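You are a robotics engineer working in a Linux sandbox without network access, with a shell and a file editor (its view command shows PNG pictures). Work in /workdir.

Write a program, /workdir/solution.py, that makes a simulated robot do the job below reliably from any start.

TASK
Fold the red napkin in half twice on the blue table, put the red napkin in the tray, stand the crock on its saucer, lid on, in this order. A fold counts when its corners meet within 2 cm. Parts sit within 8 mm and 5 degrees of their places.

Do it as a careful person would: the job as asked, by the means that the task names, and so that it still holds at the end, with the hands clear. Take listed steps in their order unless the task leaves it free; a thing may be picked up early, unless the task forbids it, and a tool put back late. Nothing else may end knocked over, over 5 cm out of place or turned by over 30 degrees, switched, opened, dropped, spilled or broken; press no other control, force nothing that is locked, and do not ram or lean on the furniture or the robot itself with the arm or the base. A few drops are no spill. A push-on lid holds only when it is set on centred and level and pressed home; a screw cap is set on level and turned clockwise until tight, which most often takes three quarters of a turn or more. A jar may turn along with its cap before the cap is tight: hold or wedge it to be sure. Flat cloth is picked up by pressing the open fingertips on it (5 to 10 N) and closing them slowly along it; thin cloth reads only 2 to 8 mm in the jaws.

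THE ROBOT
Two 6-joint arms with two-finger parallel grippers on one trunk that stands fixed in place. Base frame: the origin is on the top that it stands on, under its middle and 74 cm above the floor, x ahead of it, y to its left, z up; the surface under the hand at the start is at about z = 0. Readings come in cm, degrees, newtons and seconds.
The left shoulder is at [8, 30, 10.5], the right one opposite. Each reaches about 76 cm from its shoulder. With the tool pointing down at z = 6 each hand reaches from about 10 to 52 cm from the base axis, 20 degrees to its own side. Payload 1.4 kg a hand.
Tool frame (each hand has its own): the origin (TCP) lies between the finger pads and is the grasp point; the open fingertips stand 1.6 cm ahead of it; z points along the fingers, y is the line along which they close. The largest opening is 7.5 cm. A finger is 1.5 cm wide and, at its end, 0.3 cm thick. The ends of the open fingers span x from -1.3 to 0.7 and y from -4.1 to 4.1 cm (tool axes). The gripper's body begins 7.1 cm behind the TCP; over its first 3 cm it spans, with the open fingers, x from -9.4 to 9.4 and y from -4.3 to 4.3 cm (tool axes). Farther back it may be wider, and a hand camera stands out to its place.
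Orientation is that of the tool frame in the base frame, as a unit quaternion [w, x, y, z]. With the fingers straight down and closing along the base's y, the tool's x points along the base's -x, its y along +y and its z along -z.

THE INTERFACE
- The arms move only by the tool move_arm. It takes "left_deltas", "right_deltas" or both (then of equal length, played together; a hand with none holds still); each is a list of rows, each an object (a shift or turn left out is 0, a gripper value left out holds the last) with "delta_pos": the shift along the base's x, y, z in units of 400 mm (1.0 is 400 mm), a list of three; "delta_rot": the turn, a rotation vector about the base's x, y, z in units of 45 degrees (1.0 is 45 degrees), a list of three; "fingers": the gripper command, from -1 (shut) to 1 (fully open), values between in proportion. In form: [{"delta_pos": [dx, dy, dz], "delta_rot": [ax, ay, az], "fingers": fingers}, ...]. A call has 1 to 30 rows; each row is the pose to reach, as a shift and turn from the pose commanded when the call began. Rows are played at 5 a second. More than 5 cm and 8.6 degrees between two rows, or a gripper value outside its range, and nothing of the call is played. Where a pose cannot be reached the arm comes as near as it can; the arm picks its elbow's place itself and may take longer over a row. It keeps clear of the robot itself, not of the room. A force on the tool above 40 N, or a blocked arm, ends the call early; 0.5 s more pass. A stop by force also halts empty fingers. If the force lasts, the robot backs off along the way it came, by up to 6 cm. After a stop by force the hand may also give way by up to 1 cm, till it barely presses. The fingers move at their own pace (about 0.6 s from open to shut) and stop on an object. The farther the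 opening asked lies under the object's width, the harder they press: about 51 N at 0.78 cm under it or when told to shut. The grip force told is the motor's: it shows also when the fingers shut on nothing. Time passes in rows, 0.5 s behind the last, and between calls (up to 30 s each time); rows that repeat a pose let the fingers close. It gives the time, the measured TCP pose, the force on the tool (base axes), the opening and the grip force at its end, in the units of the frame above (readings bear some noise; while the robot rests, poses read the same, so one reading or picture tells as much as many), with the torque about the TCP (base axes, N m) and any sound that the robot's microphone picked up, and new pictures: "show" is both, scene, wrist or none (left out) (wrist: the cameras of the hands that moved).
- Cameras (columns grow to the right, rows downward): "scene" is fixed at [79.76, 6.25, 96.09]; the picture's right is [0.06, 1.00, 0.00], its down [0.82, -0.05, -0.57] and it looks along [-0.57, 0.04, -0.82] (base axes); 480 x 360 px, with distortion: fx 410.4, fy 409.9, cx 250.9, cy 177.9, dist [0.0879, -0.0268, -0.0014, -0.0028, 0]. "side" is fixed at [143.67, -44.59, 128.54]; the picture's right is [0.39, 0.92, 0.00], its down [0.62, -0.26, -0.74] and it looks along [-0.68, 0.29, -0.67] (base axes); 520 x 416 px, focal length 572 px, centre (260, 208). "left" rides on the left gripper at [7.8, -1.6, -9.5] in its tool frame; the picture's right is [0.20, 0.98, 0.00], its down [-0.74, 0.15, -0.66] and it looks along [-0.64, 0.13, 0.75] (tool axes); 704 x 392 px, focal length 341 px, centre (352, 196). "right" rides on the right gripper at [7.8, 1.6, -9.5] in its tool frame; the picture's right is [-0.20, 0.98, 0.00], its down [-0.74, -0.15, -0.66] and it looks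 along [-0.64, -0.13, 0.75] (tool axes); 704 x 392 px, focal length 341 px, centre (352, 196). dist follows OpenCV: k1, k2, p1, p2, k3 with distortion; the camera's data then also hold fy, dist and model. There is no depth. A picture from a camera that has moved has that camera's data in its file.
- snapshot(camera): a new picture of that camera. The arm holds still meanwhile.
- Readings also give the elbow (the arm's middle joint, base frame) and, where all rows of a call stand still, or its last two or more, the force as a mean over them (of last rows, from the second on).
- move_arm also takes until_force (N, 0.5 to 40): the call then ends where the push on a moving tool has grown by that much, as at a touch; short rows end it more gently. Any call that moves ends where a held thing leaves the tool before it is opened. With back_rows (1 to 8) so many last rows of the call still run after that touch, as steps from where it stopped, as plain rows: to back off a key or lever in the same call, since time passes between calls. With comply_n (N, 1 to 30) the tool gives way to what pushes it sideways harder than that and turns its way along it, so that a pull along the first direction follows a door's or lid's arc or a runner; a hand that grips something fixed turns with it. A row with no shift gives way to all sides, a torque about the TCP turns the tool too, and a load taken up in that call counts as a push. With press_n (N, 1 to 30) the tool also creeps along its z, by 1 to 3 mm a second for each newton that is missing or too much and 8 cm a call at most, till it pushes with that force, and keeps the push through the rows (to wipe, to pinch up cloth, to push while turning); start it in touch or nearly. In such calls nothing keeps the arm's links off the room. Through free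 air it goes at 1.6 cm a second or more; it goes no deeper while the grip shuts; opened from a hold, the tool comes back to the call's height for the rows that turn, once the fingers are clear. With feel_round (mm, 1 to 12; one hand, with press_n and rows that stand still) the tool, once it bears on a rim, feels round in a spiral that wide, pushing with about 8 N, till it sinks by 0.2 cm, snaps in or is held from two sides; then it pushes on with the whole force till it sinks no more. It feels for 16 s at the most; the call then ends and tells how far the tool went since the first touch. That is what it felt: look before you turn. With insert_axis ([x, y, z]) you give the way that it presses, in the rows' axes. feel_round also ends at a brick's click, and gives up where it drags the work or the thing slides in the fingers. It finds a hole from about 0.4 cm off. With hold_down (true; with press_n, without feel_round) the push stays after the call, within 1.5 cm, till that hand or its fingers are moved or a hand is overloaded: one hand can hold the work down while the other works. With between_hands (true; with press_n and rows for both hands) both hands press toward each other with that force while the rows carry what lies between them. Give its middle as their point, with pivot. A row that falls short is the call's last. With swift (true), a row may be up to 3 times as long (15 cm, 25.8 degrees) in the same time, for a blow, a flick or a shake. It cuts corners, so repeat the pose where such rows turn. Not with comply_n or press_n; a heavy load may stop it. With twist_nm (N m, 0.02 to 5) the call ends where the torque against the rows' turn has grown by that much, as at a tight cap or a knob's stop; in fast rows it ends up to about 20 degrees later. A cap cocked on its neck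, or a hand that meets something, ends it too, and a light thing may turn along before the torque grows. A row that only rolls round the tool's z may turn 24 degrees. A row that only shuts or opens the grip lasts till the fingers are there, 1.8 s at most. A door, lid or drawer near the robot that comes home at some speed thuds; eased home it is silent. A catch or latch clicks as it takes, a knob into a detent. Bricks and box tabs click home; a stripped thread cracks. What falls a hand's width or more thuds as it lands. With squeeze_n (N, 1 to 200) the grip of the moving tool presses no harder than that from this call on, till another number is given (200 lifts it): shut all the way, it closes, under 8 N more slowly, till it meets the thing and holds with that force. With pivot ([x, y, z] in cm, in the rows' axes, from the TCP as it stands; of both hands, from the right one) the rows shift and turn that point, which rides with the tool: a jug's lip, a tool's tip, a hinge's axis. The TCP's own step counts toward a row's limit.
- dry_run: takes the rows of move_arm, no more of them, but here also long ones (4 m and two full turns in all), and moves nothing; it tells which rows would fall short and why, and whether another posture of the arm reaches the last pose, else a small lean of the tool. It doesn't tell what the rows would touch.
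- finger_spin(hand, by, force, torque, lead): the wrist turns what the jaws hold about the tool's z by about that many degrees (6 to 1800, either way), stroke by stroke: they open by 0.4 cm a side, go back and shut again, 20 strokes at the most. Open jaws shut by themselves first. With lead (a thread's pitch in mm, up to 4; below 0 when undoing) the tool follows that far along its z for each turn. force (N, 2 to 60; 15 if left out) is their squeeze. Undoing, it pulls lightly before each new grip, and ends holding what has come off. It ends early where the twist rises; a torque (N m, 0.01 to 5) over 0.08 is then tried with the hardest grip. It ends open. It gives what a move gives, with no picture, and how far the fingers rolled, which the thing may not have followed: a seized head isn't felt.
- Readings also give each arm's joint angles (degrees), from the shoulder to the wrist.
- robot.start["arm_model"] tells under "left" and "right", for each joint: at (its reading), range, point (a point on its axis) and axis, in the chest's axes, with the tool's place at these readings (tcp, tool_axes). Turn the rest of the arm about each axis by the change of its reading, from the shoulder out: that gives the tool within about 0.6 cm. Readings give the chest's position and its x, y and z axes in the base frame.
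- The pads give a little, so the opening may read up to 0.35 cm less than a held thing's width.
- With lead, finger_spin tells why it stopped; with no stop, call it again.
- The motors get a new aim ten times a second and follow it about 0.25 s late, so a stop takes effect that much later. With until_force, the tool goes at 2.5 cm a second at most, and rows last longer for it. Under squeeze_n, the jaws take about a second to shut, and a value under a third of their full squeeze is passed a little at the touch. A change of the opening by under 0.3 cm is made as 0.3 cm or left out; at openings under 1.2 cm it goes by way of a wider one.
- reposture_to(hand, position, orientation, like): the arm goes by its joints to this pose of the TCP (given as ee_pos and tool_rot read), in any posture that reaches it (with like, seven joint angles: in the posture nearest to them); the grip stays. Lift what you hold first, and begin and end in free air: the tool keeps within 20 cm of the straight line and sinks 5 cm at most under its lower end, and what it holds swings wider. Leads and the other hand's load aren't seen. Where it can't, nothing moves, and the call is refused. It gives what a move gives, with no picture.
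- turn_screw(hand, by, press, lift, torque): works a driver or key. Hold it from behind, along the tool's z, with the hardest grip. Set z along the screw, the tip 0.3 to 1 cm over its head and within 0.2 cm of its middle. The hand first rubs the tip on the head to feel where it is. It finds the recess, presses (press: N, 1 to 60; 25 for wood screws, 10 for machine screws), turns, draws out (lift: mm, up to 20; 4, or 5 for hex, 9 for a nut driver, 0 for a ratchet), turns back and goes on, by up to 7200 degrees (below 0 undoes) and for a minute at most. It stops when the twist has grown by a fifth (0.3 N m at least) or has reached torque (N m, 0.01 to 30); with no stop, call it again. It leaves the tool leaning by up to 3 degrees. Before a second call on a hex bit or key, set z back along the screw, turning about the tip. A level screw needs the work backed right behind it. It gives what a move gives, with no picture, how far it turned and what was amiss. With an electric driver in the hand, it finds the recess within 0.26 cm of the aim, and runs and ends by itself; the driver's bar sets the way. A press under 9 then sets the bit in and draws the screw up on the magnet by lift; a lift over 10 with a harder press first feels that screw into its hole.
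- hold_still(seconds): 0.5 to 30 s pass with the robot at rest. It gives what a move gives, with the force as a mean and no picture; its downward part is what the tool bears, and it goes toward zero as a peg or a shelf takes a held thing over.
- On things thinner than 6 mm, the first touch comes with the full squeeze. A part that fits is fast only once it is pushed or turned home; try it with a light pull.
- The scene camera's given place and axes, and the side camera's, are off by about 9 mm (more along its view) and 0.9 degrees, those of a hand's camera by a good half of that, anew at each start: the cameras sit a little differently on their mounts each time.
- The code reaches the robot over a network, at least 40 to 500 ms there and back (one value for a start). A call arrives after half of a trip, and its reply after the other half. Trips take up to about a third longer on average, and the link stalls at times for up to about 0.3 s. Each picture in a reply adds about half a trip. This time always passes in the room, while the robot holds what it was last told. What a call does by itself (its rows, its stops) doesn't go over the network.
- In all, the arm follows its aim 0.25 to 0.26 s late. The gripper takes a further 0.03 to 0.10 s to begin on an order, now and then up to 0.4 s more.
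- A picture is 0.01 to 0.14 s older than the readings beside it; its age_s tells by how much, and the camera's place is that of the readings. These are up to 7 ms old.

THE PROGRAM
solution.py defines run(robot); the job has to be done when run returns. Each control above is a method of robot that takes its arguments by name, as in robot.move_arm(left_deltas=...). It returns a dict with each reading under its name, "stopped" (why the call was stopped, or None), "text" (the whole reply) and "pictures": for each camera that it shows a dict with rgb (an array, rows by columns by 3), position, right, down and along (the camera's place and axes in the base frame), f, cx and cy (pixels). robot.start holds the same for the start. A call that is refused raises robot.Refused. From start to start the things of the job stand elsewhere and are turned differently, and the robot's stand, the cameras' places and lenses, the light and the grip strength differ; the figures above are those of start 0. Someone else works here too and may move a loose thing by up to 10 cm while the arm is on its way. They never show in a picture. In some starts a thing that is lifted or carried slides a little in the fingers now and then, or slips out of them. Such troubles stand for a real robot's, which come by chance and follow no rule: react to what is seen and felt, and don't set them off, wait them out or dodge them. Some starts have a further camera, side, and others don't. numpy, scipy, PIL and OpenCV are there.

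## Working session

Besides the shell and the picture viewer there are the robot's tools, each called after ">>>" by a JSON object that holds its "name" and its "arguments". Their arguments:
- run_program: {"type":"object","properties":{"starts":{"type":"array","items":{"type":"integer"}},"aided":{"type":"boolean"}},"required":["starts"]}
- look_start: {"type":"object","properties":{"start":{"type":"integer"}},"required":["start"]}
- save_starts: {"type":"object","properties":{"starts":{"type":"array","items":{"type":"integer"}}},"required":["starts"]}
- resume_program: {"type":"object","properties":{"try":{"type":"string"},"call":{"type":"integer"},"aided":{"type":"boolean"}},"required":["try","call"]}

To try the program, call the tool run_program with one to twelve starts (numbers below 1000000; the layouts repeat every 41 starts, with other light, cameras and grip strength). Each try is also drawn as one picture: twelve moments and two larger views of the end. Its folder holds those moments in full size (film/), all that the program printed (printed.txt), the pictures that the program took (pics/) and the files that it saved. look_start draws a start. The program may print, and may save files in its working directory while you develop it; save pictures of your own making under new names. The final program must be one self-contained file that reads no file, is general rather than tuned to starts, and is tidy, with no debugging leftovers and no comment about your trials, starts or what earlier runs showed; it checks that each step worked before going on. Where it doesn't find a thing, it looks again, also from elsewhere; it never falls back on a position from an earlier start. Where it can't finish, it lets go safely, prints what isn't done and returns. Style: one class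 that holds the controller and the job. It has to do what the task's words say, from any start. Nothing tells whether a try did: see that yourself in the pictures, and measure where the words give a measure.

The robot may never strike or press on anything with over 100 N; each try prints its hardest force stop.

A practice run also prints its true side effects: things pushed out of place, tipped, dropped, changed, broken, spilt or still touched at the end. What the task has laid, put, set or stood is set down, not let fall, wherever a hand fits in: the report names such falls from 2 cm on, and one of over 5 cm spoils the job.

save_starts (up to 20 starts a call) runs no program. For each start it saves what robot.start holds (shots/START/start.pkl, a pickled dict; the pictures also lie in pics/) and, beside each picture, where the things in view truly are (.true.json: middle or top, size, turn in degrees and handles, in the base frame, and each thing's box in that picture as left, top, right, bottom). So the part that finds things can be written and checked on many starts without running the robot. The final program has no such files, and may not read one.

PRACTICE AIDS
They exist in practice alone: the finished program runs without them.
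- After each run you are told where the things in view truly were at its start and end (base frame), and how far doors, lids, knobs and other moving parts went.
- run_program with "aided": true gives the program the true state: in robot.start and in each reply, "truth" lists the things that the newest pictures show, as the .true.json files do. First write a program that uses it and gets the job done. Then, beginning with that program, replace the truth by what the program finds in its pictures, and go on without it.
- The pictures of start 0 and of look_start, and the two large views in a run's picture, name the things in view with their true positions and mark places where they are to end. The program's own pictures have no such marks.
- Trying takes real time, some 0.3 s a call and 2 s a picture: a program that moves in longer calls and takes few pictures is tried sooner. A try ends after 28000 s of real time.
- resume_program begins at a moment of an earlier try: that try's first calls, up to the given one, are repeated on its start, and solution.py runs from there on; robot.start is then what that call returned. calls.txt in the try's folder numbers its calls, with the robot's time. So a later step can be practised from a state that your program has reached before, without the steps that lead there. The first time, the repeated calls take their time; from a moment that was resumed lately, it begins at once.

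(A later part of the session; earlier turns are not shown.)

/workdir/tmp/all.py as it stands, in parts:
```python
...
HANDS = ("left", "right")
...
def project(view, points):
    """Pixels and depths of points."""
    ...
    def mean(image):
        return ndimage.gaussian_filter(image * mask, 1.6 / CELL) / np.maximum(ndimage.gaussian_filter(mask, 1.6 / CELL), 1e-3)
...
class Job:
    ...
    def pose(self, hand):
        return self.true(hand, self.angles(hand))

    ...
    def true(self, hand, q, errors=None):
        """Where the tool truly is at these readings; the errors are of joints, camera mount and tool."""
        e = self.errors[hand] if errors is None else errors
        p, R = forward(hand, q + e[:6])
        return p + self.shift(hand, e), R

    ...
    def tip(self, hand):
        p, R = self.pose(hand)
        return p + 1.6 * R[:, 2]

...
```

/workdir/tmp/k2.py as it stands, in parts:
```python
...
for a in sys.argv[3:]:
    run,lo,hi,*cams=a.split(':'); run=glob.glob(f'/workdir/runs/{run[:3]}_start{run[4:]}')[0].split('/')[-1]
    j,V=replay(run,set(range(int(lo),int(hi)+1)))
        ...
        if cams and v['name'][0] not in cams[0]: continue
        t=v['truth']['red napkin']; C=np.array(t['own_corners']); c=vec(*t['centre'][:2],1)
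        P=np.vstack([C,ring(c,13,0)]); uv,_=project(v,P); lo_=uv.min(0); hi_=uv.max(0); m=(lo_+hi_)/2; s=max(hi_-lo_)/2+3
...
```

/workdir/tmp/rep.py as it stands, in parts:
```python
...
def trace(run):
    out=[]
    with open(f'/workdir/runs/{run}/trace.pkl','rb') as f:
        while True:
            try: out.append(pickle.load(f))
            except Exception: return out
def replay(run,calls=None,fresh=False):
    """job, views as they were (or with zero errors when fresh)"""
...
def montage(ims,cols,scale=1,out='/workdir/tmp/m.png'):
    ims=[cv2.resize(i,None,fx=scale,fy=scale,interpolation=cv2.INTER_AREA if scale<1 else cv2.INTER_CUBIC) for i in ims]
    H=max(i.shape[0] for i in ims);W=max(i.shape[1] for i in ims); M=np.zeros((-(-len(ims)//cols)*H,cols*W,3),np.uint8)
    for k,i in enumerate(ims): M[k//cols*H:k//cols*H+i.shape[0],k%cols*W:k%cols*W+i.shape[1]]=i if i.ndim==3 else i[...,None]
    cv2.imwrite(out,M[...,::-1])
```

```bash
cd /workdir; cp -r dev dev_bak069; cat tmp/ed.py; grep -n "gap(" dev/p*.py | cut -c1-200; cat dev/p7_crock.py
```

```text
def edit(p, pairs):
    p='/workdir/'+p; s=open(p).read()
    for a,b in pairs:
        assert s.count(a)==1,(p,a,s.count(a))
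        s=s.replace(a,b)
    open(p,'w').write(s)
def between(p,a,b,new):
    p='/workdir/'+p; s=open(p).read(); i=s.index(a); k=s.index(b,i) if b else len(s)
    open(p,'w').write(s[:i]+new+s[k:])
dev/p1_geom.py:127:def gap(a, b):
dev/p1_geom.py:135:    return gap(balls[7:], np.vstack([balls[:2], [*BASE[hand], 4, 5]])) > 0.6 and gap(balls[2:], POLE) > 3.5
dev/p4_base.py:162:        if idle and min(gap(body("left", a), body("right", b)) for a, b in zip(left, right)) < APART - 1:
dev/p4_base.py:281:            if all(gap(body(hand, on_way), others) > APART + 1 and unhindered(hand, on_way) for on_way in way):
dev/p5_spread.py:118:            if low is not None and high is not None and gap(low, others) > APART and gap(low[6:-1], self.crockery()) > 0.5:
dev/p6_fold.py:86:                if gap(balls, body(OTHER[hand], REST[OTHER[hand]])) > APART and gap(balls[6:], self.crockery()) > 0.5:
dev/p7_crock.py:51:            return balls is not None and gap(balls, rested) > APART and (not others or gap(balls[6:-1], np.array(others)) > 0.3)

    # ------------------------------------------------------------ the crockery

    def locate(self, name, hand):
        """Measure from close by where a rigid thing stands, looking for it if it has left its place; the picture that shows it."""
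        used, views = [], []
        for _ in range(6):
            place = self.places[name]
            used.append(self.lookout(hand, outline(name, place)[::4], 0.0, used))
            views += self.visit({hand: used[-1]}, 0.0)
            found = measure(views[-1:], name, place)
            if found is not None and np.linalg.norm(found[:2] - place[:2]) < 1.5:
                self.places[name] = found
                return views[-1]
            if found is None:
                views.append(self.look("scene"))
                found = self.spotted(views, name)
            if found is not None:
                self.places[name] = found
            elif len(used) == 3:
                self.search(name)
        raise Unfinished(f"the {name} is not to be seen")

    def grasp(self, name, hand, side, lean, yaw, place):
        """The tool's pose on the crock's rim or the lid's knob, when its foot is at a place."""
        aside, height, depth = GRASPS[name][:3]
        R = tool(heading(place[:2] - BASE[hand]) + yaw, lean)
        # The fingers widen to one side, and the crock's round wall centres itself on them.
        wider = abs(aside) / 5 * (0.82 - lean / 40) * unit(R[:, 0] * (1, 1, 0))
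        return place + height * UP + side * aside * R[:, 1] - depth * R[:, 2] + wider, R

    def way_over(self, name, hand, start, goal):
        """A way round the arm's base from above one place to above another, just high enough to pass the other things."""
        polar = [(np.linalg.norm(p[:2] - BASE[hand]), heading(p[:2] - BASE[hand])) for p in (start, goal)]
        count = 2 + int(np.linalg.norm(goal[:2] - start[:2]) / 2.5)
        way = np.array([vec(*BASE[hand], 0) + r * turn(UP, a)[:, 0] for r, a in np.linspace(*polar, count)])
        for other in STUFF:
            if other != name:
                top = self.places[other][2] + SIZES[other][1] if other in SIZES else TRAY[1]
                passing = distance_to(other, self.places[other], way[:, :2]) < SIZES[name][0] + 3.5
                way[:, 2] = np.maximum(way[:, 2], top * passing)
        return way + 1.8 * UP

    def plan_move(self, name, start, goal):
        """Hand, side of the rim, lean and first and last yaw with which a thing gets to a goal upright; or None."""
        others = [[*self.places[n][:2], self.places[n][2] + z, r] for n, z, r in (("crock", 2, 6.5), ("lid", 0, 4.5))
                  if n != name and np.linalg.norm(self.places[n][:2] - start[:2]) > 3]

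        def fits(yaw, place):
            balls = self.exactly(hand, *self.grasp(name, hand, side, lean, yaw, place), margin=2.5)
            return balls is not None and gap(balls, rested) > APART and (not others or gap(balls[6:-1], np.array(others)) > 0.3)
        for hand in sorted(HANDS, key=lambda h: max(np.linalg.norm(p[:2] - BASE[h]) for p in (start, goal))):
            rested, way = body(OTHER[hand], REST[OTHER[hand]]), self.way_over(name, hand, start, goal)
            for lean in (0, 5, 10, 15, 20, 25, 30, 35, 40, 45, -10, -20):
                options = []
                for side in (1, -1):
                    first, last = ([yaw for yaw in range(-100, 101, 20) if all(fits(yaw, p + z * UP) for z in (-1, 4))]
                                   for p in (start, goal))
                    options += [(abs(a - b) + abs(a) + abs(b), side, a, b) for a in first for b in last]
                for _, side, a, b in sorted(options)[:40]:
                    if all(map(fits, np.linspace(a, b, len(way)), way)):
                        return hand, side, lean, a, b
        return None

    def move(self, name, goal, base=None):
        """Take the crock or the lid and set its foot down at a goal, perhaps on a base; False if it was missed or lost."""
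        plan = self.plan_move(name, self.places[name], goal)
        if plan is None:
            raise Unfinished(f"the {name} cannot be reached")
        hand, side, lean, first, last = plan
        opening, thinnest = GRASPS[name][3:]
        pose = lambda place, yaw=first: self.grasp(name, hand, side, lean, yaw, place)
        held = lambda: self.holds(hand) and self.width(hand) > thinnest
        start, placed = self.places[name], False
        self.swing({OTHER[hand]: REST[OTHER[hand]], hand: self.command(hand, *self.within_reach(hand, *pose(start + 9 * UP)))},
                   {hand: opening})
        self.glide({hand: [pose(start + 4.2 * UP)]}, step=2.5)
        self.settle({hand: pose(start + 4.2 * UP)}, tries=2)
        seen = measure([self.look(hand)], name, start)
        if not self.watch(self.look("scene")) and (seen is None or np.linalg.norm(seen - start) < 1.5):
            start = start if seen is None else seen
            self.settle({hand: pose(start + 4.2 * UP)})
            if self.nudge({hand: -4.2 * UP}, step=1.0):
                self.settle({hand: pose(start)}, tries=2)
                self.hold({hand: 0}, 2)
        if held():
            way = self.way_over(name, hand, start, goal)
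            self.glide({hand: [pose(way[0])]}, step=1.5)
            self.settle({hand: pose(way[0])}, within=0.4, tries=2)
            sag = (self.true(hand, self.aimed(hand))[0][2] - self.pose(hand)[0][2]) * UP
            poses = [pose(p + sag, yaw) for p, yaw in zip(way, np.linspace(first, last, len(way)))]
            if held() and self.glide({hand: poses[1:]}, step=2.2) and held():
                if base and self.watch(self.look("scene"), [base]):
                    goal = vec(*self.places[base][:2], goal[2])
                    self.glide({hand: [pose(vec(*goal[:2], way[-1][2]) + sag, last)]}, step=2.2)
                self.set_down(name, hand, lambda place: pose(place, last), goal, way[-1][2])
                self.places[name], placed = np.array(goal), True
        self.hold({hand: opening})
        self.nudge({hand: 4 * UP})
        p, R = self.pose(hand)
        self.glide({hand: [self.within_reach(hand, p + 5 * UP, R)]})
        return placed

    def set_down(self, name, hand, pose, goal, height):
        """From above the goal: see how the thing sits in the fingers, centre it and lower it till it stands."""
        over = goal + 1.6 * UP
        self.nudge({hand: (over[2] - height) * UP}, step=1.0)
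        self.settle({hand: pose(over)})
        seen = measure([self.look(hand)], name, over + self.pose(hand)[0] - pose(over)[0])
        if seen is not None and (1.2 if name == "crock" else 0) < np.linalg.norm(seen - over) < 2.5:
            self.settle({hand: (self.pose(hand)[0] + (over - seen) * (1, 1, 0), pose(over)[1])}, within=0.1)
        self.nudge({hand: -2.5 * UP}, step=0.4, rest=1)

    def nearer_hand(self, name):
        return min(HANDS, key=lambda h: np.linalg.norm(self.places[name][:2] - BASE[h]))

    def stack(self, name, base, rise):
        """Set one thing centred on another, its foot so much higher."""
        for _ in range(6):
            if np.linalg.norm((self.places[name] - self.places[base])[:2]) > 5:
                self.locate(base, self.nearer_hand(base))
                self.locate(name, self.nearer_hand(name))
            goal = self.places[base] + rise * UP
            if self.plan_move(name, self.places[name], goal) is None:
                reach = lambda xy: np.linalg.norm(xy - BASE[self.nearer_hand(base)], axis=2)
                self.park(name, lambda xy: np.abs(reach(xy) - 38), goal)
                self.locate(name, self.nearer_hand(name))
            placed = self.move(name, goal, base)
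            view = self.locate(name, self.nearer_hand(name))
            under = measure([view], base, self.places[base]) if base == "saucer" else None
            if under is not None and np.linalg.norm(under - self.places[base]) < 2:
                self.places[base] = under
            if placed and np.linalg.norm((self.places[name] - self.places[base])[:2]) < 0.5:
                return
        raise Unfinished(f"the {name} is not centred on the {base}")

    def park(self, name, cost, goal=None):
        """Stand the crock or the lid at a free place of little cost, from which it gets on to a goal if one is given."""
        xy, room = self.room([n for n in STUFF if n != name])
        cost = cost(xy) + 0.3 * np.linalg.norm(xy - self.places[name][:2], axis=2) + 6 * np.maximum(SIZES[name][0] + 3 - room, 0)
        free = [vec(*p, 0) for p in xy.reshape(-1, 2)[np.argsort(cost.ravel())[:3000:40]]]
        for _ in range(4):
            self.locate(name, self.nearer_hand(name))
            place = next((p for p in free if self.plan_move(name, self.places[name], p)
                          and (goal is None or self.plan_move(name, p, goal))), None)
            if place is None or self.move(name, place):
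                return

    def make_way(self, name):
        """Stand the crock or the lid clear of the napkin and of where that is to be laid out."""
        def cost(xy):
            beside = np.abs((xy - self.middle[:2]) @ self.axes[:2, :2]).max(2) - SIDE / 2 - 3
            apart = np.linalg.norm(xy - self.places["napkin"][:2], axis=2) - 11
            return 6 * np.maximum(SIZES[name][0] + 3 - np.minimum(beside, apart), 0)
        self.park(name, cost)
```

```bash
cd /workdir; ls -la --time-style=full-iso runs/069_start1930 runs/069_start1930/film | head -40; ls -la --time-style=full-iso runs/069_start1927 | head; python3 - <<'E'
exec(open('/workdir/tmp/rep.py').read())
T=trace('069_start1930')
for t in T[-5:]:
    if t[0]=='move': print(t[1],{k:v for k,v in t[3].items() if k.startswith('left') or k in('time','stopped')})
    else: print(t[0],t[1])
E
```

```text
runs/069_start1930:
total 1752
drwxr-xr-x   4 agent agent    4096 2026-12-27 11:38:58.096238053 +0000 .
drwxr-xr-x 228 agent agent   12288 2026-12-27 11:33:36.608226303 +0000 ..
-rw-r--r--   1 agent agent     534 1970-01-01 00:00:00.000000000 +0000 calls.txt
drwxr-xr-x   2 agent agent    4096 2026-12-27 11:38:57.928238047 +0000 film
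-rw-r--r--   1 agent agent 1110866 1970-01-01 00:00:00.000000000 +0000 film.png
-rw-r--r--   1 agent agent     710 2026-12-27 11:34:14.520227688 +0000 log.txt
drwxr-xr-x   2 agent agent    4096 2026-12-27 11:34:14.343175985 +0000 pics
-rw-r--r--   1 agent agent       0 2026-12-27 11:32:59.756224956 +0000 printed.txt
-rw-r--r--   1 agent agent  121088 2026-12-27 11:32:59.165363296 +0000 solution.py
-rw-r--r--   1 agent agent  521857 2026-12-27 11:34:39.880228615 +0000 trace.pkl

runs/069_start1930/film:
total 2464
drwxr-xr-x 2 agent agent   4096 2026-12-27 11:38:57.928238047 +0000 .
drwxr-xr-x 4 agent agent   4096 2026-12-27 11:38:58.096238053 +0000 ..
-rw-r--r-- 1 agent agent 221138 1970-01-01 00:00:00.000000000 +0000 00_0s.png
-rw-r--r-- 1 agent agent 199730 1970-01-01 00:00:00.000000000 +0000 01_9s.png
-rw-r--r-- 1 agent agent 199730 1970-01-01 00:00:00.000000000 +0000 02_9s.png
-rw-r--r-- 1 agent agent 217098 1970-01-01 00:00:00.000000000 +0000 03_10s.png
-rw-r--r-- 1 agent agent 203124 1970-01-01 00:00:00.000000000 +0000 04_15s.png
-rw-r--r-- 1 agent agent 208551 1970-01-01 00:00:00.000000000 +0000 05_25s.png
-rw-r--r-- 1 agent agent 208551 1970-01-01 00:00:00.000000000 +0000 06_25s.png
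-rw-r--r-- 1 agent agent 199374 1970-01-01 00:00:00.000000000 +0000 07_34s.png
-rw-r--r-- 1 agent agent 215971 1970-01-01 00:00:00.000000000 +0000 08_34s.png
-rw-r--r-- 1 agent agent 201857 1970-01-01 00:00:00.000000000 +0000 09_41s.png
-rw-r--r-- 1 agent agent 201857 1970-01-01 00:00:00.000000000 +0000 10_41s.png
-rw-r--r-- 1 agent agent 220256 1970-01-01 00:00:00.000000000 +0000 11_46s.png
total 6424
drwxr-xr-x   4 agent agent    4096 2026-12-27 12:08:30.176302821 +0000 .
drwxr-xr-x 228 agent agent   12288 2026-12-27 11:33:36.608226303 +0000 ..
-rw-r--r--   1 agent agent    7972 1970-01-01 00:00:00.000000000 +0000 calls.txt
drwxr-xr-x   2 agent agent    4096 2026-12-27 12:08:30.020302815 +0000 film
-rw-r--r--   1 agent agent 1202663 1970-01-01 00:00:00.000000000 +0000 film.png
-rw-r--r--   1 agent agent   15730 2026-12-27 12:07:46.180301213 +0000 log.txt
drwxr-xr-x   2 agent agent   12288 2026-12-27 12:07:43.504301115 +0000 pics
-rw-r--r--   1 agent agent       8 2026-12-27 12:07:46.180301213 +0000 printed.txt
-rw-r--r--   1 agent agent  121088 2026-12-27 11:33:31.929600173 +0000 solution.py
25 {'stopped': None, 'time': 38.2, 'left_ee_pos': [26.18, 7.27, 13.94], 'left_tool_rot': [0.086, 0.716, 0.592, 0.359], 'left_force': [0.3, 0.0, 1.3], 'left_wrist_torque': [-0.04, 0.06, 0.08], 'left_width': 0.0, 'left_gripper_force': 40.1, 'left_joint angles': [72.9, 16.4, 0.0, 97.1, 75.0, 132.7, -24.6], 'left_elbow': [8.79, 20.99, 35.8], "left joints allow a turn about the tool's z of": [90.0, -150.0]}
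view 26
shape 26
27 {'stopped': None, 'time': 41.4, 'left_ee_pos': [26.18, 7.27, 13.92], 'left_tool_rot': [0.086, 0.716, 0.592, 0.359], 'left_force': [0.4, 0.6, 1.1], 'left_wrist_torque': [0.01, 0.06, 0.01], 'left_width': 0.0, 'left_gripper_force': 39.1, 'left_joint angles': [73.0, 16.4, 0.0, 97.1, 75.0, 132.7, -24.6], 'left_elbow': [8.79, 20.99, 35.8]}
28 {'stopped': None, 'time': 44.0, 'left_ee_pos': [23.06, -0.73, 10.64], 'left_tool_rot': [0.003, -0.004, 1.0, 0.011], 'left_force': [-5.2, 5.6, -3.3], 'left_wrist_torque': [-0.04, -0.11, -0.08], 'left_width': 4.0, 'left_gripper_force': 0.1, 'left_joint angles': [55.5, 23.6, 0.0, 80.1, 77.1, 91.0, 56.0], 'left_elbow': [13.11, 19.58, 34.71], "left joints allow a turn about the tool's z of": [180.0, -60.0]}
```

```bash
cd /workdir; cat tmp/k2.py; cat > tmp/f3.py <<'E'
exec(open('/workdir/tmp/rep.py').read())
ims=[]
for a in sys.argv[1:]:
    run,calls=a.split(':'); run=f'{run[:3]}_start{run[4:]}'; calls=[int(c) for c in calls.split(',')]
    j,V=replay(run,set(calls))
    mv={t[1]:t for t in trace(run) if t[0]=='move'}
    for v in V:
        if v['name']!='scene': continue
        C=np.array(v['truth']['red napkin']['own_corners']); uv=project(v,C)[0]; c=uv.mean(0).astype(int)
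        im=v['rgb'][max(0,c[1]-80):c[1]+70,max(0,c[0]-100):c[0]+100].copy(); ims.append(im)
        m=mv[max(k for k in mv if k<v['call'])]; j.state=m[3]
        print(run,v['call'],[j.tip(h) for h in HANDS],[j.true(h,m[2][h])[0][2]-j.pose(h)[0][2] for h in HANDS],C.tolist())
montage(ims,4,2)
E
rm -f tmp/m.png; python3 tmp/f3.py 069_1955:155,157,164,367 069_1947:158,160,167 069_1934:135,142 069_1951:144 061_1903:$(grep followed runs/061_start1903/log.txt | sed -n 2p | sed 's/\[\([0-9]*\) .*/\1/') 069_1939:255
```

```text
# k2.py RUN:lo:hi ... : crops of the pictures round the napkin, by call
exec(open('/workdir/tmp/rep.py').read())
ims=[]; cols=int(sys.argv[1]); px=int(sys.argv[2])
for a in sys.argv[3:]:
    run,lo,hi,*cams=a.split(':'); run=glob.glob(f'/workdir/runs/{run[:3]}_start{run[4:]}')[0].split('/')[-1]
    j,V=replay(run,set(range(int(lo),int(hi)+1)))
    for v in V:
        if cams and v['name'][0] not in cams[0]: continue
        t=v['truth']['red napkin']; C=np.array(t['own_corners']); c=vec(*t['centre'][:2],1)
        P=np.vstack([C,ring(c,13,0)]); uv,_=project(v,P); lo_=uv.min(0); hi_=uv.max(0); m=(lo_+hi_)/2; s=max(hi_-lo_)/2+3
        M=np.array([[px/(2*s),0,px/2-m[0]*px/(2*s)],[0,px/(2*s),px/2-m[1]*px/(2*s)]])
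        im=cv2.warpAffine(v['rgb'],M,(px,px),flags=cv2.INTER_CUBIC)
        for i,p in enumerate(uv[:4]): q=tuple((M@np.r_[p,1]).astype(int).tolist()); cv2.circle(im,q,3,(0,255,0),-1)
        cv2.putText(im,f"{run[9:]}:{v['call']}",(2,12),0,.42,(255,255,0),1); ims.append(im)
montage(ims,cols)
069_start1955 155 [array([20.  , 14.93,  2.07]), array([ 21.72, -13.09,   1.97])] [np.float64(-3.0294976956665884), np.float64(-3.0992666319910462)] [[48.9, 17.2, 0.3], [50.3, -13.5, 0.6], [21.7, -13.3, 1.7], [20.1, 14.8, 3.8]]
069_start1955 157 [array([32.94, 14.97, 11.67]), array([ 34.76, -12.79,  11.9 ])] [np.float64(-9.037539122948049), np.float64(-9.358496387900509)] [[48.9, 17.2, 0.3], [50.2, -13.6, 0.6], [34.7, -12.7, 11.7], [33.5, 16.1, 13.1]]
069_start1955 164 [array([46.9 , 15.84, 10.72]), array([ 48.64, -14.22,  10.05])] [np.float64(0.31890219991277213), np.float64(0.7364057404096283)] [[48.7, 17.3, 0.1], [52.8, -13.2, 0.6], [50.3, -13.3, 1.8], [48.8, 16.4, 0.2]]
069_start1955 367 [array([34.76, 16.43, 11.72]), array([ 33.93, -11.57,  12.11])] [np.float64(-9.091120054262221), np.float64(-9.426129354763667)] [[34.2, -11.8, 13.3], [49.7, -12.9, 0.2], [49.4, 18.1, 1.0], [34.7, 15.3, 12.5]]
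069_start1947 158 [array([19.37, 32.68,  2.09]), array([17.87,  4.18,  1.71])] [np.float64(-2.97569979057943), np.float64(-3.033003861192551)] [[46.1, 0.9, 0.1], [46.9, 31.4, 0.5], [19.6, 33.0, 1.9], [17.0, 5.1, 3.0]]
069_start1947 160 [array([31.81, 31.5 , 11.31]), array([30.87,  3.14, 11.89])] [np.float64(-8.99077981883306), np.float64(-9.262105350171982)] [[46.9, 1.0, 0.1], [46.5, 31.3, 0.5], [31.8, 32.0, 11.0], [31.2, 4.0, 13.8]]
069_start1947 167 [array([45.71, 30.6 , 10.29]), array([44.75,  0.14,  9.89])] [np.float64(0.8393461136945142), np.float64(0.7115082933086345)] [[48.3, 0.7, 0.1], [46.2, 31.0, 0.7], [48.5, 29.8, 1.6], [47.6, 0.9, 0.3]]
069_start1934 135 [array([33.19, 31.88, 11.6 ]), array([31.85,  3.58, 12.2 ])] [np.float64(-9.247285443760703), np.float64(-9.750381788933687)] [[48.8, 32.9, 0.6], [47.8, 2.0, 0.1], [31.4, 3.3, 11.7], [33.4, 32.6, 13.5]]
069_start1934 142 [array([48.15, 32.11, 10.68]), array([45.2 ,  1.62,  9.88])] [np.float64(0.4259433029359734), np.float64(0.9186683506989795)] [[50.2, 33.1, 0.2], [47.6, 2.2, 0.1], [45.5, 2.0, 1.5], [49.7, 32.5, 0.2]]
069_start1951 144 [array([30.72, -7.14, 12.13]), array([ 30.15, -36.42,  11.76])] [np.float64(-9.91589129183224), np.float64(-9.48564411174776)] [[30.8, -7.2, 12.7], [30.5, -36.2, 13.9], [46.0, -37.6, 0.9], [46.8, -6.6, 0.3]]
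061_start1903 224 [array([29.91,  0.34, 11.78]), array([ 30.56, -29.22,  11.69])] [np.float64(-9.294867687216655), np.float64(-9.049383567057241)] [[30.7, -29.7, 13.1], [29.9, 0.2, 12.0], [46.2, 1.4, 0.1], [45.1, -29.0, 1.2]]
069_start1939 255 [array([34.39, 27.08, 11.52]), array([35.13, -0.82, 11.84])] [np.float64(-9.028649655305134), np.float64(-9.480085232075457)] [[50.4, 28.5, 0.4], [50.7, -2.2, 0.1], [35.7, -1.5, 13.7], [34.6, 27.3, 12.4]]
```

View /workdir/tmp/m.png

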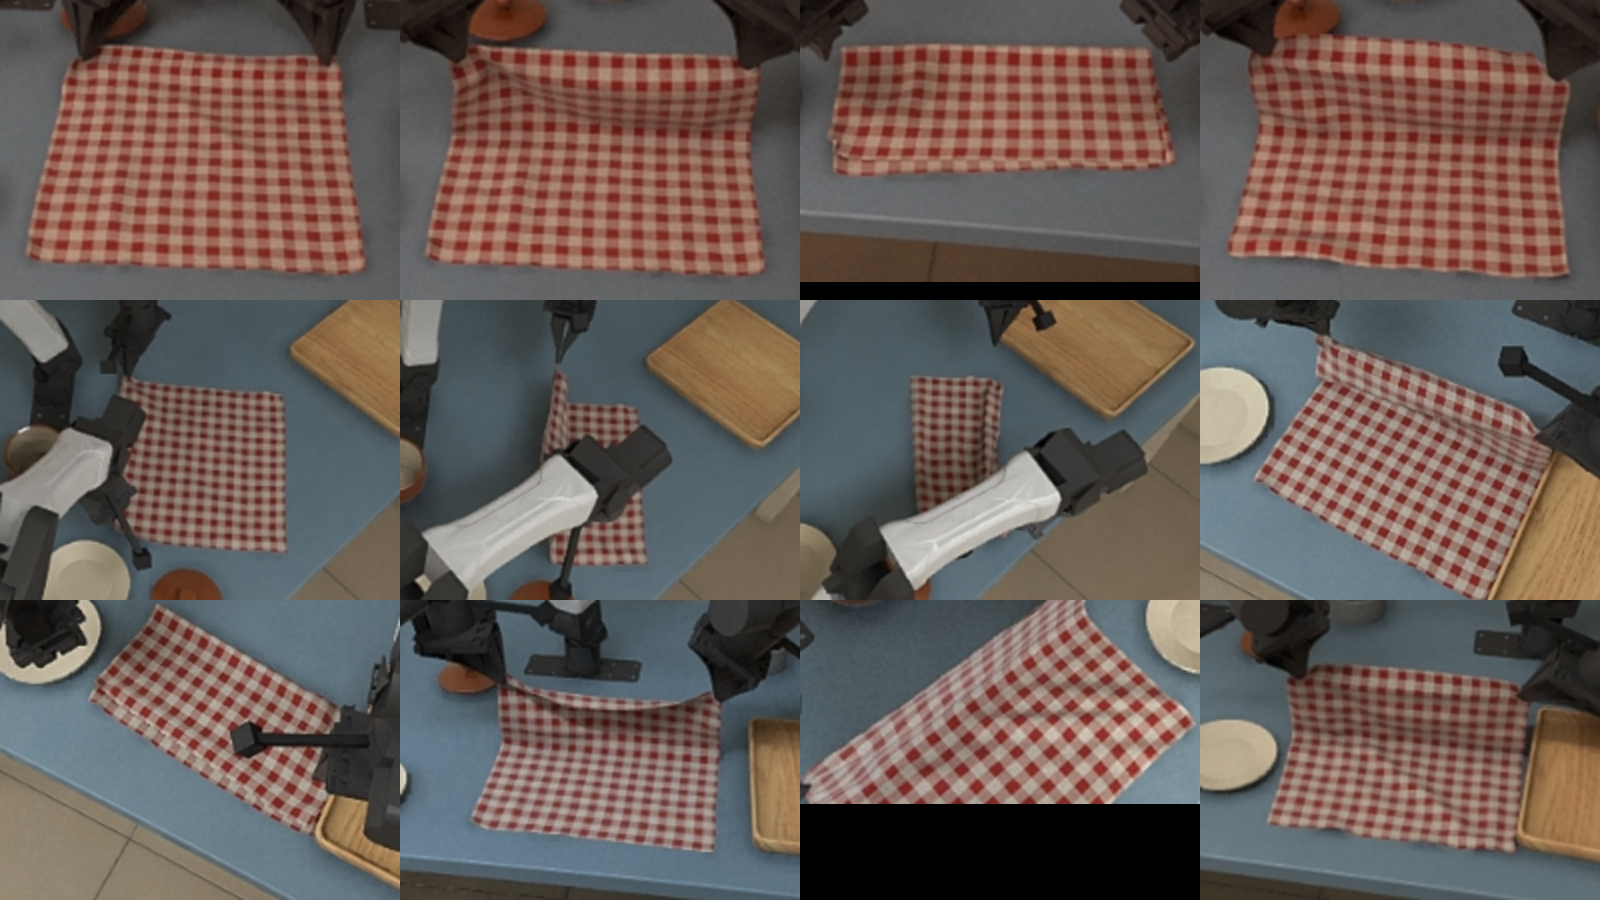

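```bash
cd /workdir; cat tmp/t3.py; timeout 250 python3 tmp/t3.py 2>&1 | tail -50
```

```text
exec(open('/workdir/tmp/rep.py').read())
import re
for f in sorted(glob.glob('runs/0[2-6]*/log.txt')):
    L=open(f).read().split('\n'); I=[i for i,l in enumerate(L) if '> fold_again' in l]
    if not I: continue
    M={t[1]:t for t in trace(f.split('/')[1]) if t[0]=='move'}
    for i in I:
        blk=L[i+1:i+16]; p=[re.search(r'pinch (\w+) \[(.*?), (.*?)\].* op (\S+) .* w (\S+)',x) for x in blk]; p=[x for x in p if x]
        g=[(k,re.match(r'\[(\d+) .*let_go',x)) for k,x in enumerate(blk)]; g=[x for x in g if x[1]]
        if not p or not g: continue
        h=p[0][1]; st=M[max(k for k in M if k<=int(g[0][1][1]))][3]; R=from_quat(st[h+'_tool_rot']); way=unit(vec(*st[h+'_ee_pos'])[:2]-vec(float(p[0][2]),float(p[0][3])))
        z=R[:,2]; tilt=math.degrees(math.atan2(-z[:2]@way,-z[2]))
        N=[re.search(r'nap +(\[\[.*\]\])',x) for x in L[i+g[0][0]+3:i+40]]; N=[x for x in N if x]
        if not N: continue
        C=np.array(eval(N[0][1])); print(f[5:8],f[14:18],h[0],f"way {way[1]:+.0f} tilt {tilt:.0f} w {p[0][5]} xy {spatial.distance.pdist(C[:,:2]).max():.1f}")
021 540/ l way -1 tilt 24 w 0.23 xy 5.0
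023 1038 l way -1 tilt -0 w 0.28 xy 31.3
023 1129 l way -1 tilt -5 w 0.16 xy 30.3
023 1218 r way -1 tilt -1 w 0.17 xy 30.8
023 1263 l way -1 tilt -2 w 0.18 xy 31.8
023 864/ l way -1 tilt -3 w 0.07 xy 30.8
023 952/ r way -0 tilt 13 w 0.19 xy 30.8
025 1357 l way +1 tilt 1 w 0.21 xy 30.8
025 1402 r way +1 tilt -1 w 0.24 xy 32.4
025 1446 r way -1 tilt -2 w 0.21 xy 29.9
025 1491 l way +1 tilt 0 w 0.16 xy 30.7
025 1534 r way +1 tilt -0 w 0.25 xy 31.8
025 1579 r way -1 tilt 1 w 0.25 xy 30.9
025 1622 l way -1 tilt 20 w 0.48 xy 5.0
025 1667 l way +1 tilt -1 w 0.73 xy 32.4
025 1797 r way +1 tilt 24 w 0.42 xy 4.9
026 1804 l way -1 tilt 21 w 0.31 xy 2.4
026 1806 l way -1 tilt 27 w 0.21 xy 1.6
026 1807 l way -1 tilt 15 w 0.22 xy 2.2
026 1809 l way -1 tilt 32 w 0.36 xy 1.2
026 1813 r way -1 tilt 55 w 0.28 xy 2.7
026 1815 l way -1 tilt 22 w 0.32 xy 2.4
026 1817 l way -1 tilt 24 w 0.4 xy 1.6
026 1819 l way -1 tilt 18 w 0.37 xy 8.8
026 1826 l way -1 tilt 22 w 0.3 xy 2.0
026 1834 r way -1 tilt 55 w 0.63 xy 0.9
052 1804 l way -1 tilt 20 w 0.29 xy 2.2
053 1804 l way -1 tilt 13 w 0.47 xy 2.4
054 1804 l way +1 tilt 29 w 0.26 xy 10.8
060 1846 r way -1 tilt 28 w 0.4 xy 1.7
060 1849 r way -1 tilt 29 w 0.27 xy 3.7
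060 1868 l way -1 tilt 15 w 0.22 xy 2.8
060 1871 r way -1 tilt 30 w 0.68 xy 1.4
060 1874 r way -1 tilt 31 w 0.27 xy 1.7
061 1878 l way -1 tilt 15 w 0.31 xy 3.6
061 1878 l way -1 tilt 16 w 0.42 xy 1.7
061 1906 l way -1 tilt 21 w 0.26 xy 2.5
061 1912 r way -1 tilt 30 w 0.76 xy 15.2
061 1915 r way -1 tilt 30 w 0.32 xy 1.0
061 1918 r way -1 tilt 28 w 0.18 xy 23.0
069 1927 l way -1 tilt 34 w 0.4 xy 1.5
069 1939 l way -1 tilt 23 w 0.37 xy 1.5
069 1940 l way -1 tilt 33 w 0.29 xy 4.0
069 1951 r way -1 tilt 53 w 0.37 xy 1.5
```

```bash
cd /workdir; for d in runs/06[2-8]_*; do echo $d $(grep -o "inset = .*" $d/solution.py | head -1 | cut -c1-120); grep " P \|pinch" $d/log.txt | cut -c1-170 | tail -7; done; for s in 1927 1939 1940 1951; do grep -A9 "> fold_again" runs/069_start$s/log.txt | cut -c1-200; done
```

```text
runs/062_start1804 inset = square_to(start, way) @ (spot - start[0]) __pycache__ dev dev_bak014 dev_bak015 dev_bak016 dev_bak017 dev_bak018 dev_bak022 dev_bak024 dev_bak025 dev_bak037 dev_bak053 dev_bak060 dev_bak061 dev_bak068 dev_bak069 pics runs shots solution.py start0 tmp (1, -1) + (0.4, 0.15)
[10 254s] P slid w 1.12 F 0.0 tip-corner [7.1 7.4] [0.  1.4 0.9] [29.8  0.4  1.4] [30.5  0.2  1. ] top 1.7
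[12 258s] pinch left [33.3, 27.6] at [33.88 24.53  0.13] op 6.0 y [-0.1, 1.0, -0.0] z [0.0, -0.0, -1.0] w 0.49 corner 2 at 6.6
[12 258s] P pinched w 0.49 F 11.0 tip-corner [6.8 6.6] [-0.1  1.4  0.9] [29.   1.3  2.9] [29.5  1.6  2.5] top 3.4
[12 258s] P carry w 0.49 F 11.0 tip-corner [6.8 6.6] [-0.1  1.4  0.9] [29.   1.3  2.9] [29.5  1.6  2.5] top 3.4
[14 260s] P carry w 0.49 F 10.9 tip-corner [6.7 6.7] [-0.1  1.4  0.9] [17.3  1.4 11.8] [17.7  1.3 11. ] top 11.9
[21 268s] P released w 0.0 F 0.0 tip-corner [13.2 13. ] [-0.4  1.5  1.1] [0.  0.4 0.1] [0.7 0.2 0.4] top 2.6
runs/063_start1804 inset = square_to(start, way) @ (spot - start[0]) __pycache__ dev dev_bak014 dev_bak015 dev_bak016 dev_bak017 dev_bak018 dev_bak022 dev_bak024 dev_bak025 dev_bak037 dev_bak053 dev_bak060 dev_bak061 dev_bak068 dev_bak069 pics runs shots solution.py start0 tmp (1, -1) + (0.4, 0.15)
[10 254s] P slid w 0.34 F 50.8 tip-corner [7. 7.] [0.  1.4 0.9] [29.7  0.8  1.4] [30.3  0.9  0.3] top 1.8
[11 255s] pinch left [33.3, 27.6] at [33.72 24.59  0.12] op 6.0 y [-0.1, 1.0, -0.0] z [0.0, -0.0, -1.0] w 0.34 corner 2 at 6.5
[11 255s] P pinched w 0.34 F 50.8 tip-corner [6.8 6.5] [0.  1.4 0.9] [28.5  1.5  3. ] [29.2  2.1  2.4] top 3.2
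[11 255s] P carry w 0.34 F 50.8 tip-corner [6.8 6.5] [0.  1.4 0.9] [28.5  1.5  3. ] [29.2  2.1  2.4] top 3.2
[13 258s] P carry w 0.34 F 51.0 tip-corner [6.7 6.6] [-0.1  1.4  0.9] [16.9  1.5 11.7] [17.6  1.7 10.8] top 11.8
[20 265s] P released w 0.0 F 36.8 tip-corner [13.2 12.9] [-0.2  1.4  1.1] [0.4 0.2 0.1] [ 1.1 -0.   0.5] top 2.4
runs/064_start1804 inset = square_to(start, way) @ (spot - start[0]) __pycache__ dev dev_bak014 dev_bak015 dev_bak016 dev_bak017 dev_bak018 dev_bak022 dev_bak024 dev_bak025 dev_bak037 dev_bak053 dev_bak060 dev_bak061 dev_bak068 dev_bak069 pics runs shots solution.py start0 tmp (1, -1) + (0.4, 0.15)
[9 256s] P raised w 0.23 F 14.9 tip-corner [5.6 5.5] [3.9 6.  1.2] [6.2 2.  5.9] top 7.0
[12 259s] P released w 3.04 F 0.2 tip-corner [9.1 6.8] [-1.3  1.8  0.1] [-0.2  1.9  1.7] top 2.3
[12 259s] P test left 0 10 4.6 3.0 0 0.5 0.0
[19 267s] P slid w 1.35 F 3.3 tip-corner [7.8 7.3] [-0.5  0.   0.1] [-0.5  0.   1.1] top 1.9
[21 270s] pinch left [33.2, 28.4] at [33.33 26.04  0.12] op 4.6 y [-0.1, 1.0, -0.0] z [0.0, -0.0, -1.0] w 0.18 corner 3 at 7.2
[21 270s] P pinched w 0.18 F 11.2 tip-corner [8.5 7.2] [-0.4  0.3  0.2] [0.8 0.5 2.7] top 2.7
[22 271s] P raised w 0.18 F 11.6 tip-corner [10.7  7.3] [-0.4  0.2  0.2] [3.8 0.2 4.9] top 5.4
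runs/065_start1804 inset = square_to(start, way) @ (spot - start[0]) __pycache__ dev dev_bak014 dev_bak015 dev_bak016 dev_bak017 dev_bak018 dev_bak022 dev_bak024 dev_bak025 dev_bak037 dev_bak053 dev_bak060 dev_bak061 dev_bak068 dev_bak069 pics runs shots solution.py start0 tmp (1, -1) + (0.4, 0.15)
[10 257s] P raised w 0.23 F 19.5 tip-corner [6.1 5.2] [2.1 6.5 1.5] [5.8 2.5 6.4] top 7.0
[13 261s] P released w 3.04 F 0.0 tip-corner [8.3 7.2] [-1.4  2.7  0.1] [-0.9  1.6  1.4] top 2.6
[13 261s] P test left 0 10 5.2 3.6 0 0.5 0.0
[17 267s] P slid w 1.35 F 5.3 tip-corner [7.5 7. ] [-0.7  0.1  0.1] [-0.7  0.1  1.1] top 1.9
[19 269s] pinch left [33.2, 28.1] at [33.59 25.72  0.09] op 5.2 y [-0.1, 1.0, -0.0] z [0.0, -0.0, -1.0] w 0.21 corner 3 at 6.9
[19 269s] P pinched w 0.21 F 11.4 tip-corner [7.4 6.9] [-0.3  1.   0.9] [0.2 0.6 1.9] top 2.2
[20 270s] P raised w 0.21 F 12.6 tip-corner [7.5 7. ] [4.2 0.4 4.6] [4.3 0.3 3.8] top 5.1
runs/066_start1804 inset = square_to(start, way) @ (spot - start[0]) __pycache__ dev dev_bak014 dev_bak015 dev_bak016 dev_bak017 dev_bak018 dev_bak022 dev_bak024 dev_bak025 dev_bak037 dev_bak053 dev_bak060 dev_bak061 dev_bak068 dev_bak069 pics runs shots solution.py start0 tmp (1, -1) + (0.4, 0.15)
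runs/067_start1804 inset = square_to(start, way) @ (spot - start[0]) __pycache__ dev dev_bak014 dev_bak015 dev_bak016 dev_bak017 dev_bak018 dev_bak022 dev_bak024 dev_bak025 dev_bak037 dev_bak053 dev_bak060 dev_bak061 dev_bak068 dev_bak069 pics runs shots solution.py start0 tmp (1, -1) + (0.4, 0.15)
[10 255s] P slid w 0.29 F 7.4 tip-corner [5.8 6.2] [0.7 0.4 0.9] [30.2  1.3  1.4] [30.6  0.8 -0.1] top 2.0
[11 256s] pinch left [37.1, -0.6] at [36.86  1.92  0.13] op 6.0 y [-0.2, 1.0, 0.0] z [-0.0, 0.0, -1.0] w 0.18 corner 0 at 5.3
[11 256s] P pinched w 0.18 F 51.1 tip-corner [5.3 8.5] [0.7 0.4 0.9] [27.8  2.5  2.5] [30.3  0.1 -0.1] top 3.0
[11 256s] P carry w 0.18 F 51.1 tip-corner [5.3 8.5] [0.7 0.4 0.9] [27.8  2.5  2.5] [30.3  0.1 -0.1] top 3.0
[13 258s] P carry w 0.18 F 51.1 tip-corner [ 6.5 19.4] [0.7 0.4 0.9] [14.9  0.1 10.4] [30.5  0.1  0.2] top 11.3
[16 262s] P held w 0.18 F 50.7 tip-corner [ 6.9 19.3] [0.6 0.5 0.9] [3.4 0.5 3.8] [18.7 -4.9 -0.1] top 5.0
[19 265s] P released w 0.0 F 39.2 tip-corner [ 8.8 23.3] [0.6 0.5 0.9] [0.6 1.3 1.9] [18.7 -5.1 -0.1] top 2.9
runs/068_start1804 inset = square_to(start, way) @ (spot - start[0]) __pycache__ dev dev_bak014 dev_bak015 dev_bak016 dev_bak017 dev_bak018 dev_bak022 dev_bak024 dev_bak025 dev_bak037 dev_bak053 dev_bak060 dev_bak061 dev_bak068 dev_bak069 pics runs shots solution.py start0 tmp (1, -1) + (0.4, 0.15)
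[10 255s] P slid w 1.09 F 0.0 tip-corner [4.7 5.6] [0.7 0.4 0.9] [27.8  1.7  3.3] [30.6 -0.2  1.2] top 3.6
[12 258s] pinch left [38.6, -0.7] at [38.18  1.72  0.22] op 5.4 y [-0.2, 1.0, 0.0] z [0.1, 0.1, -1.0] w 0.26 corner 1 at 4.8
[12 258s] P pinched w 0.26 F 9.1 tip-corner [4.8 4.8] [0.7 0.5 0.9] [25.9  2.6  4.6] [28.5  1.4  1.3] top 4.8
[12 258s] P carry w 0.26 F 9.1 tip-corner [4.8 4.8] [0.7 0.5 0.9] [25.9  2.6  4.6] [28.5  1.4  1.3] top 4.8
[14 260s] P carry w 0.26 F 9.4 tip-corner [5.  5.3] [0.6 0.5 0.9] [12.6  2.1 13. ] [15.6  0.3 11.3] top 13.2
[17 263s] P held w 0.26 F 8.6 tip-corner [5.1 5.5] [0.5 0.5 0.9] [1.  2.  4.1] [4.3 0.3 4. ] top 4.8
[20 268s] P released w 0.0 F 39.8 tip-corner [9.9 9.4] [0.4 0.3 0.8] [-0.5  1.6  0.1] [0.8 1.3 0.6] top 2.6
[276 487s] > fold_again [[42.9, 25.8], [26.5, 28.5], [22.6, -2.8], [37.9, -3.8]] [0.9, -0.3, -0.3, 0.9]
[284 502s]  pinch left [34.5, 25.7] at [34.16 22.72  0.06] op 6.0 y [0.2, 1.0, -0.0] z [-0.0, -0.0, -1.0] w 0.4 corner 2 at 6.3
[285 502s]  followed [[0.0, -0.3], [0.0, -0.5]]
[287 505s]  followed [[0.0, -0.3], [0.0, -0.5]]
[290 509s]  let_go {'left': '[30.4, 0.7, 2.1]'}
[290 509s]     nap held [[38.6, -4.5, 0.1], [35.6, 3.4, 6.5], [34.6, 3.8, 4.4], [38.7, -4.3, 0.1]] 0.26 6.5 sides 10.6 10.0 | 2.4 0.2 diag 10.2 10.5
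[294 513s]  P quartered unstroked 2.3 [-0.2  0.1  0. ] [0.2 0.3 0.2] [0.6 1.6 1.5] A z 0.1 top 2.0
[294 513s]  > smooth (([30.4, -2.7] [0.1, 1.0]))
[301 525s]  P quartered unstroked 2.3 [-0.2  0.1  0. ] [0.2 0.3 0.1] [0.6 1.6 1.5] A z 0.1 top 1.9
[301 525s]  > smooth (([37.9, -4.1] [-0.6, 0.8]))
[296 512s] > fold_again [[35.0, 25.5], [19.6, 26.2], [18.8, -5.1], [34.7, -5.5]] [-0.3, 0.9, 0.9, -0.3]
[305 528s]  pinch left [27.2, 24.4] at [27.12 21.43 -0.  ] op 6.0 y [0.0, 1.0, -0.0] z [-0.0, -0.0, -1.0] w 0.37 corner 0 at 6.2
[306 528s]  followed [[0.0, -0.1], [0.0, -0.2]]
[308 531s]  followed [[0.0, -0.1], [0.0, -0.2]]
[311 536s]  let_go {'left': '[27.4, -1.1, 2.3]'}
[311 536s]     nap held [[32.2, 2.8, 3.9], [34.9, -4.9, 0.1], [34.6, -5.2, 0.2], [33.3, 1.8, 5.1]] 0.27 5.1 sides 9.0 8.6 | 0.4 1.9 diag 9.1 8.5
[315 540s]  P quartered unstroked 2.3 [-0.4  0.3  0. ] [ 0.9 -0.5  0.5] [ 0.9 -0.2  1.8] A z 0.1 top 1.9
[315 540s]  > smooth (([26.8, -4.4] [0.0, 1.0]))
[324 553s]  P quartered unstroked 2.0 [-0.4  0.2  0. ] [ 0.9 -0.6  0.4] [0.6 0.  1.7] A z 0.1 top 1.8
[324 553s]  > smooth (([34.7, -5.6] [-0.7, 0.7]))
[382 716s] > fold_again [[40.1, 31.9], [24.5, 31.5], [26.3, -0.1], [42.4, 0.8]] [0.9, -0.3, -0.3, 0.9]
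[390 731s]  pinch left [32.3, 30.2] at [32.43 27.25  0.06] op 6.0 y [-0.0, 1.0, -0.0] z [0.0, -0.0, -1.0] w 0.29 corner 2 at 6.9
[391 731s]  followed [[-0.1, 0.1], [-0.1, 0.3]]
[393 734s]  followed [[-0.1, 0.0], [-0.1, 0.3]]
[396 739s]  let_go {'left': '[34.7, 4.7, 2.4]'}
[396 739s]     nap held [[41.2, 0.7, 0.1], [40.3, 5.5, 6.8], [39.5, 8.9, 5.8], [42.3, 1.5, 0.1]] 0.26 6.8 sides 8.3 9.8 | 3.6 1.4 diag 10.1 8.1
[400 744s]  P quartered unstroked 4.1 [-0.7  1.1  0. ] [ 1.7 -0.4  0. ] [ 2.3 -1.2  1.7] A z 0.1 top 1.9
[400 744s]  > smooth (([34.2, 1.5] [-0.0, 1.0]))
[407 756s]  P quartered unstroked 3.8 [-0.7  1.   0. ] [ 1.8 -1.9  0. ] [ 2.1 -1.5  0.8] A z 0.1 top 1.7
[407 756s]  > smooth (([42.3, 0.8] [-0.7, 0.7]))
[182 318s] > fold_again [[47.0, -8.0], [31.3, -7.3], [31.3, -39.0], [47.0, -38.3]] [-0.3, -0.3, 0.9, 0.9]
[190 333s]  pinch right [39.1, -9.1] at [ 39.14 -11.97   0.03] op 6.0 y [0.0, 1.0, -0.0] z [-0.0, -0.0, -1.0] w 0.37 corner 3 at 6.1
[191 333s]  followed [[-0.1, 0.3], [-0.1, 0.6]]
[193 335s]  followed [[-0.1, 0.3], [-0.1, 0.6]]
[194 338s]  let_go {'right': '[39.4, -34.1, 2.3]'}
[194 338s]     nap held [[46.9, -33.3, 4.1], [46.8, -38.1, 0.4], [46.7, -38.2, 0.4], [45.9, -31.7, 3.9]] 0.25 6.3 sides 6.1 7.4 | 0.1 1.9 diag 6.1 7.3
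[198 343s]  P quartered unstroked 1.2 [ 0.1 -0.1  0.1] [ 0.9 -0.6  0.2] [ 1.1 -0.2  0.3] A z 0.2 top 2.5
[198 343s]  > smooth (([39.0, -37.2] [-0.0, 1.0]))
[205 352s]  P quartered unstroked 1.3 [ 0.1 -0.1  0. ] [ 1.  -0.6  0.1] [ 1.2 -0.5  0.2] A z 0.1 top 1.7
[205 352s]  > smooth (([46.9, -38.0] [-0.7, 0.7]))
```

```bash
cd /workdir; for r in 026_start1804 060_start1846 061_start1878; do echo "== $r"; awk '/def fold_again/,/def to_tray/' runs/$r/solution.py | grep -v '"""' | head -32;  awk '/def carry_over/,/def folded/' runs/$r/solution.py | grep "stops in\|2.3\|let_go"; done
```

```text
== 026_start1804
    def fold_again(self, box, marks):
        _, hand, grip, ks = self.second_fold(box, [(np.zeros(2), 0)])
        start, end = box[list(ks)].reshape(2, 2, 2)
        self.rest(OTHER[hand])
        spot = self.pinch({hand: grip}, self.EDGE, within=0.15)[hand][:2]
        if self.width(hand) <= 0.11:
            raise Unfinished("the doubled napkin could not be pinched")
        way = square_to(start + end, grip.way)[1]
        goal = end[0] + (square_to(start, way) @ (spot - start[0]) * (1, -1) + (0.5, 0.4)) @ square_to(end, way)
        self.carry_over([hand], way, lambda: {hand: goal})
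        box = np.vstack([end, end[::-1] - SIDE / 2 * way])
        self.smooth([(end.mean(0) - 0.8 * way, -way)])
        self.smooth([(box[0], diagonal(box, 0))])
        shape, box = self.folded(box, 1.0)
        self.check(shape, box, SIDE / 2, {0: marks[ks[0]]})
        return box, marks[ks[0]]

    def to_tray(self, box, mark):
            return [(vec(*(start + s * (goal - start)), max(z * half, 2.3)),
        for stops in (((0.2, 0.45, 60), (0.5, 0.9, 90)), ((0.75, 0.52, 120), (0.9, 0.25, 155), (1, 0, 180))):
== 060_start1846
    def fold_again(self, box, hems):

        Gives its corners then, from the open one along that end, and the hems of the corner that lies on top.
        _, hand, grip, ks = self.second_fold(box, [(np.zeros(2), 0)])
        start, end = box[list(ks)].reshape(2, 2, 2)
        self.rest(OTHER[hand])
        spot = self.pinch({hand: grip}, 6.0, within=0.15)[hand][:2]
        if self.width(hand) <= 0.11:
            raise Unfinished("the doubled napkin could not be pinched")
        way = square_to(start + end, grip.way)[1]
        goal = end[0] + (square_to(start, way) @ (spot - start[0]) * (1, -1) + (0.2, self.OVER)) @ square_to(end, way)
        self.carry_over([hand], way, lambda: {hand: goal})
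        box, hem = np.vstack([end, end[::-1] - SIDE / 2 * way]), hems[[min(ks[0], 2), 3]]
        self.smooth([(end.mean(0) - 0.8 * way, -way)])
        self.smooth([(box[0], diagonal(box, 0))])
        return self.align(box, {0: hem}, 1.0), hem

    def to_tray(self, box, hem):
    def fold_again(box, hems):
        S["stage"] = "quartered"
        return plain["fold_again"](box, hems)

    def to_tray(box, hem):
            return [(vec(*(start + s * (goal - start)), max(z * half, 2.3)),
        for stops in (((0.2, 0.45, 60), (0.5, 0.9, 90)), ((0.75, 0.52, 120), (0.9, 0.25, 155), (1, 0, 180))):
        self.let_go(hands, 3.0)
== 061_start1878
    def fold_again(self, box, hems):

        Gives its corners then, from the open one along that end, and the hems of the corner that lies on top.
        def goals():
            found = followed(before, self.look("scene"), ends[0])
            ends.extend([] if found is None else [found])
            return {hand: ends[-1][0] + inset @ square_to(ends[-1], way)}
        _, hand, grip, ks = self.second_fold(box, [(np.zeros(2), 0)])
        start, *ends = box[list(ks)].reshape(2, 2, 2)
        self.rest(*HANDS)
        before = self.look("scene")
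        spot = self.pinch({hand: grip}, 6.0, within=0.15)[hand][:2]
        if self.width(hand) <= 0.11:
            raise Unfinished("the doubled napkin could not be pinched")
        way = square_to(start + ends[0], grip.way)[1]
        inset = square_to(start, way) @ (spot - start[0]) * (1, -1) + (0.4, 0.15)
        self.carry_over([hand], way, goals)
        box, hem = np.vstack([ends[-1], ends[-1][::-1] - SIDE / 2 * way]), hems[[min(ks[0], 2), 3]]
        self.loose = box[:1]
        self.smooth([(box[:2].mean(0) - way, -way)])
        self.smooth([over_corner(box, 0)])
        return self.check_fold(box, {0: hem}, 1.0, 1.65), hem

    def to_tray(self, box, hem):
    def fold_again(box, hems):
        S["stage"] = "quartered"
        if j.truth and int(os.getcwd().split("start")[-1]) % 41 in EASY:
            j.lenience = 1.5
        return plain["fold_again"](box, hems)

    def to_tray(box, hem):
            return [(vec(*(start + s * (goal - start)), max(z * half, 2.3)),
        for stops in (((0.2, 0.45, 60), (0.5, 0.9, 90)), ((0.75, 0.52, 120), (0.9, 0.25, 155), (1, 0, 180))):
        self.let_go(hands, 3.0)
```

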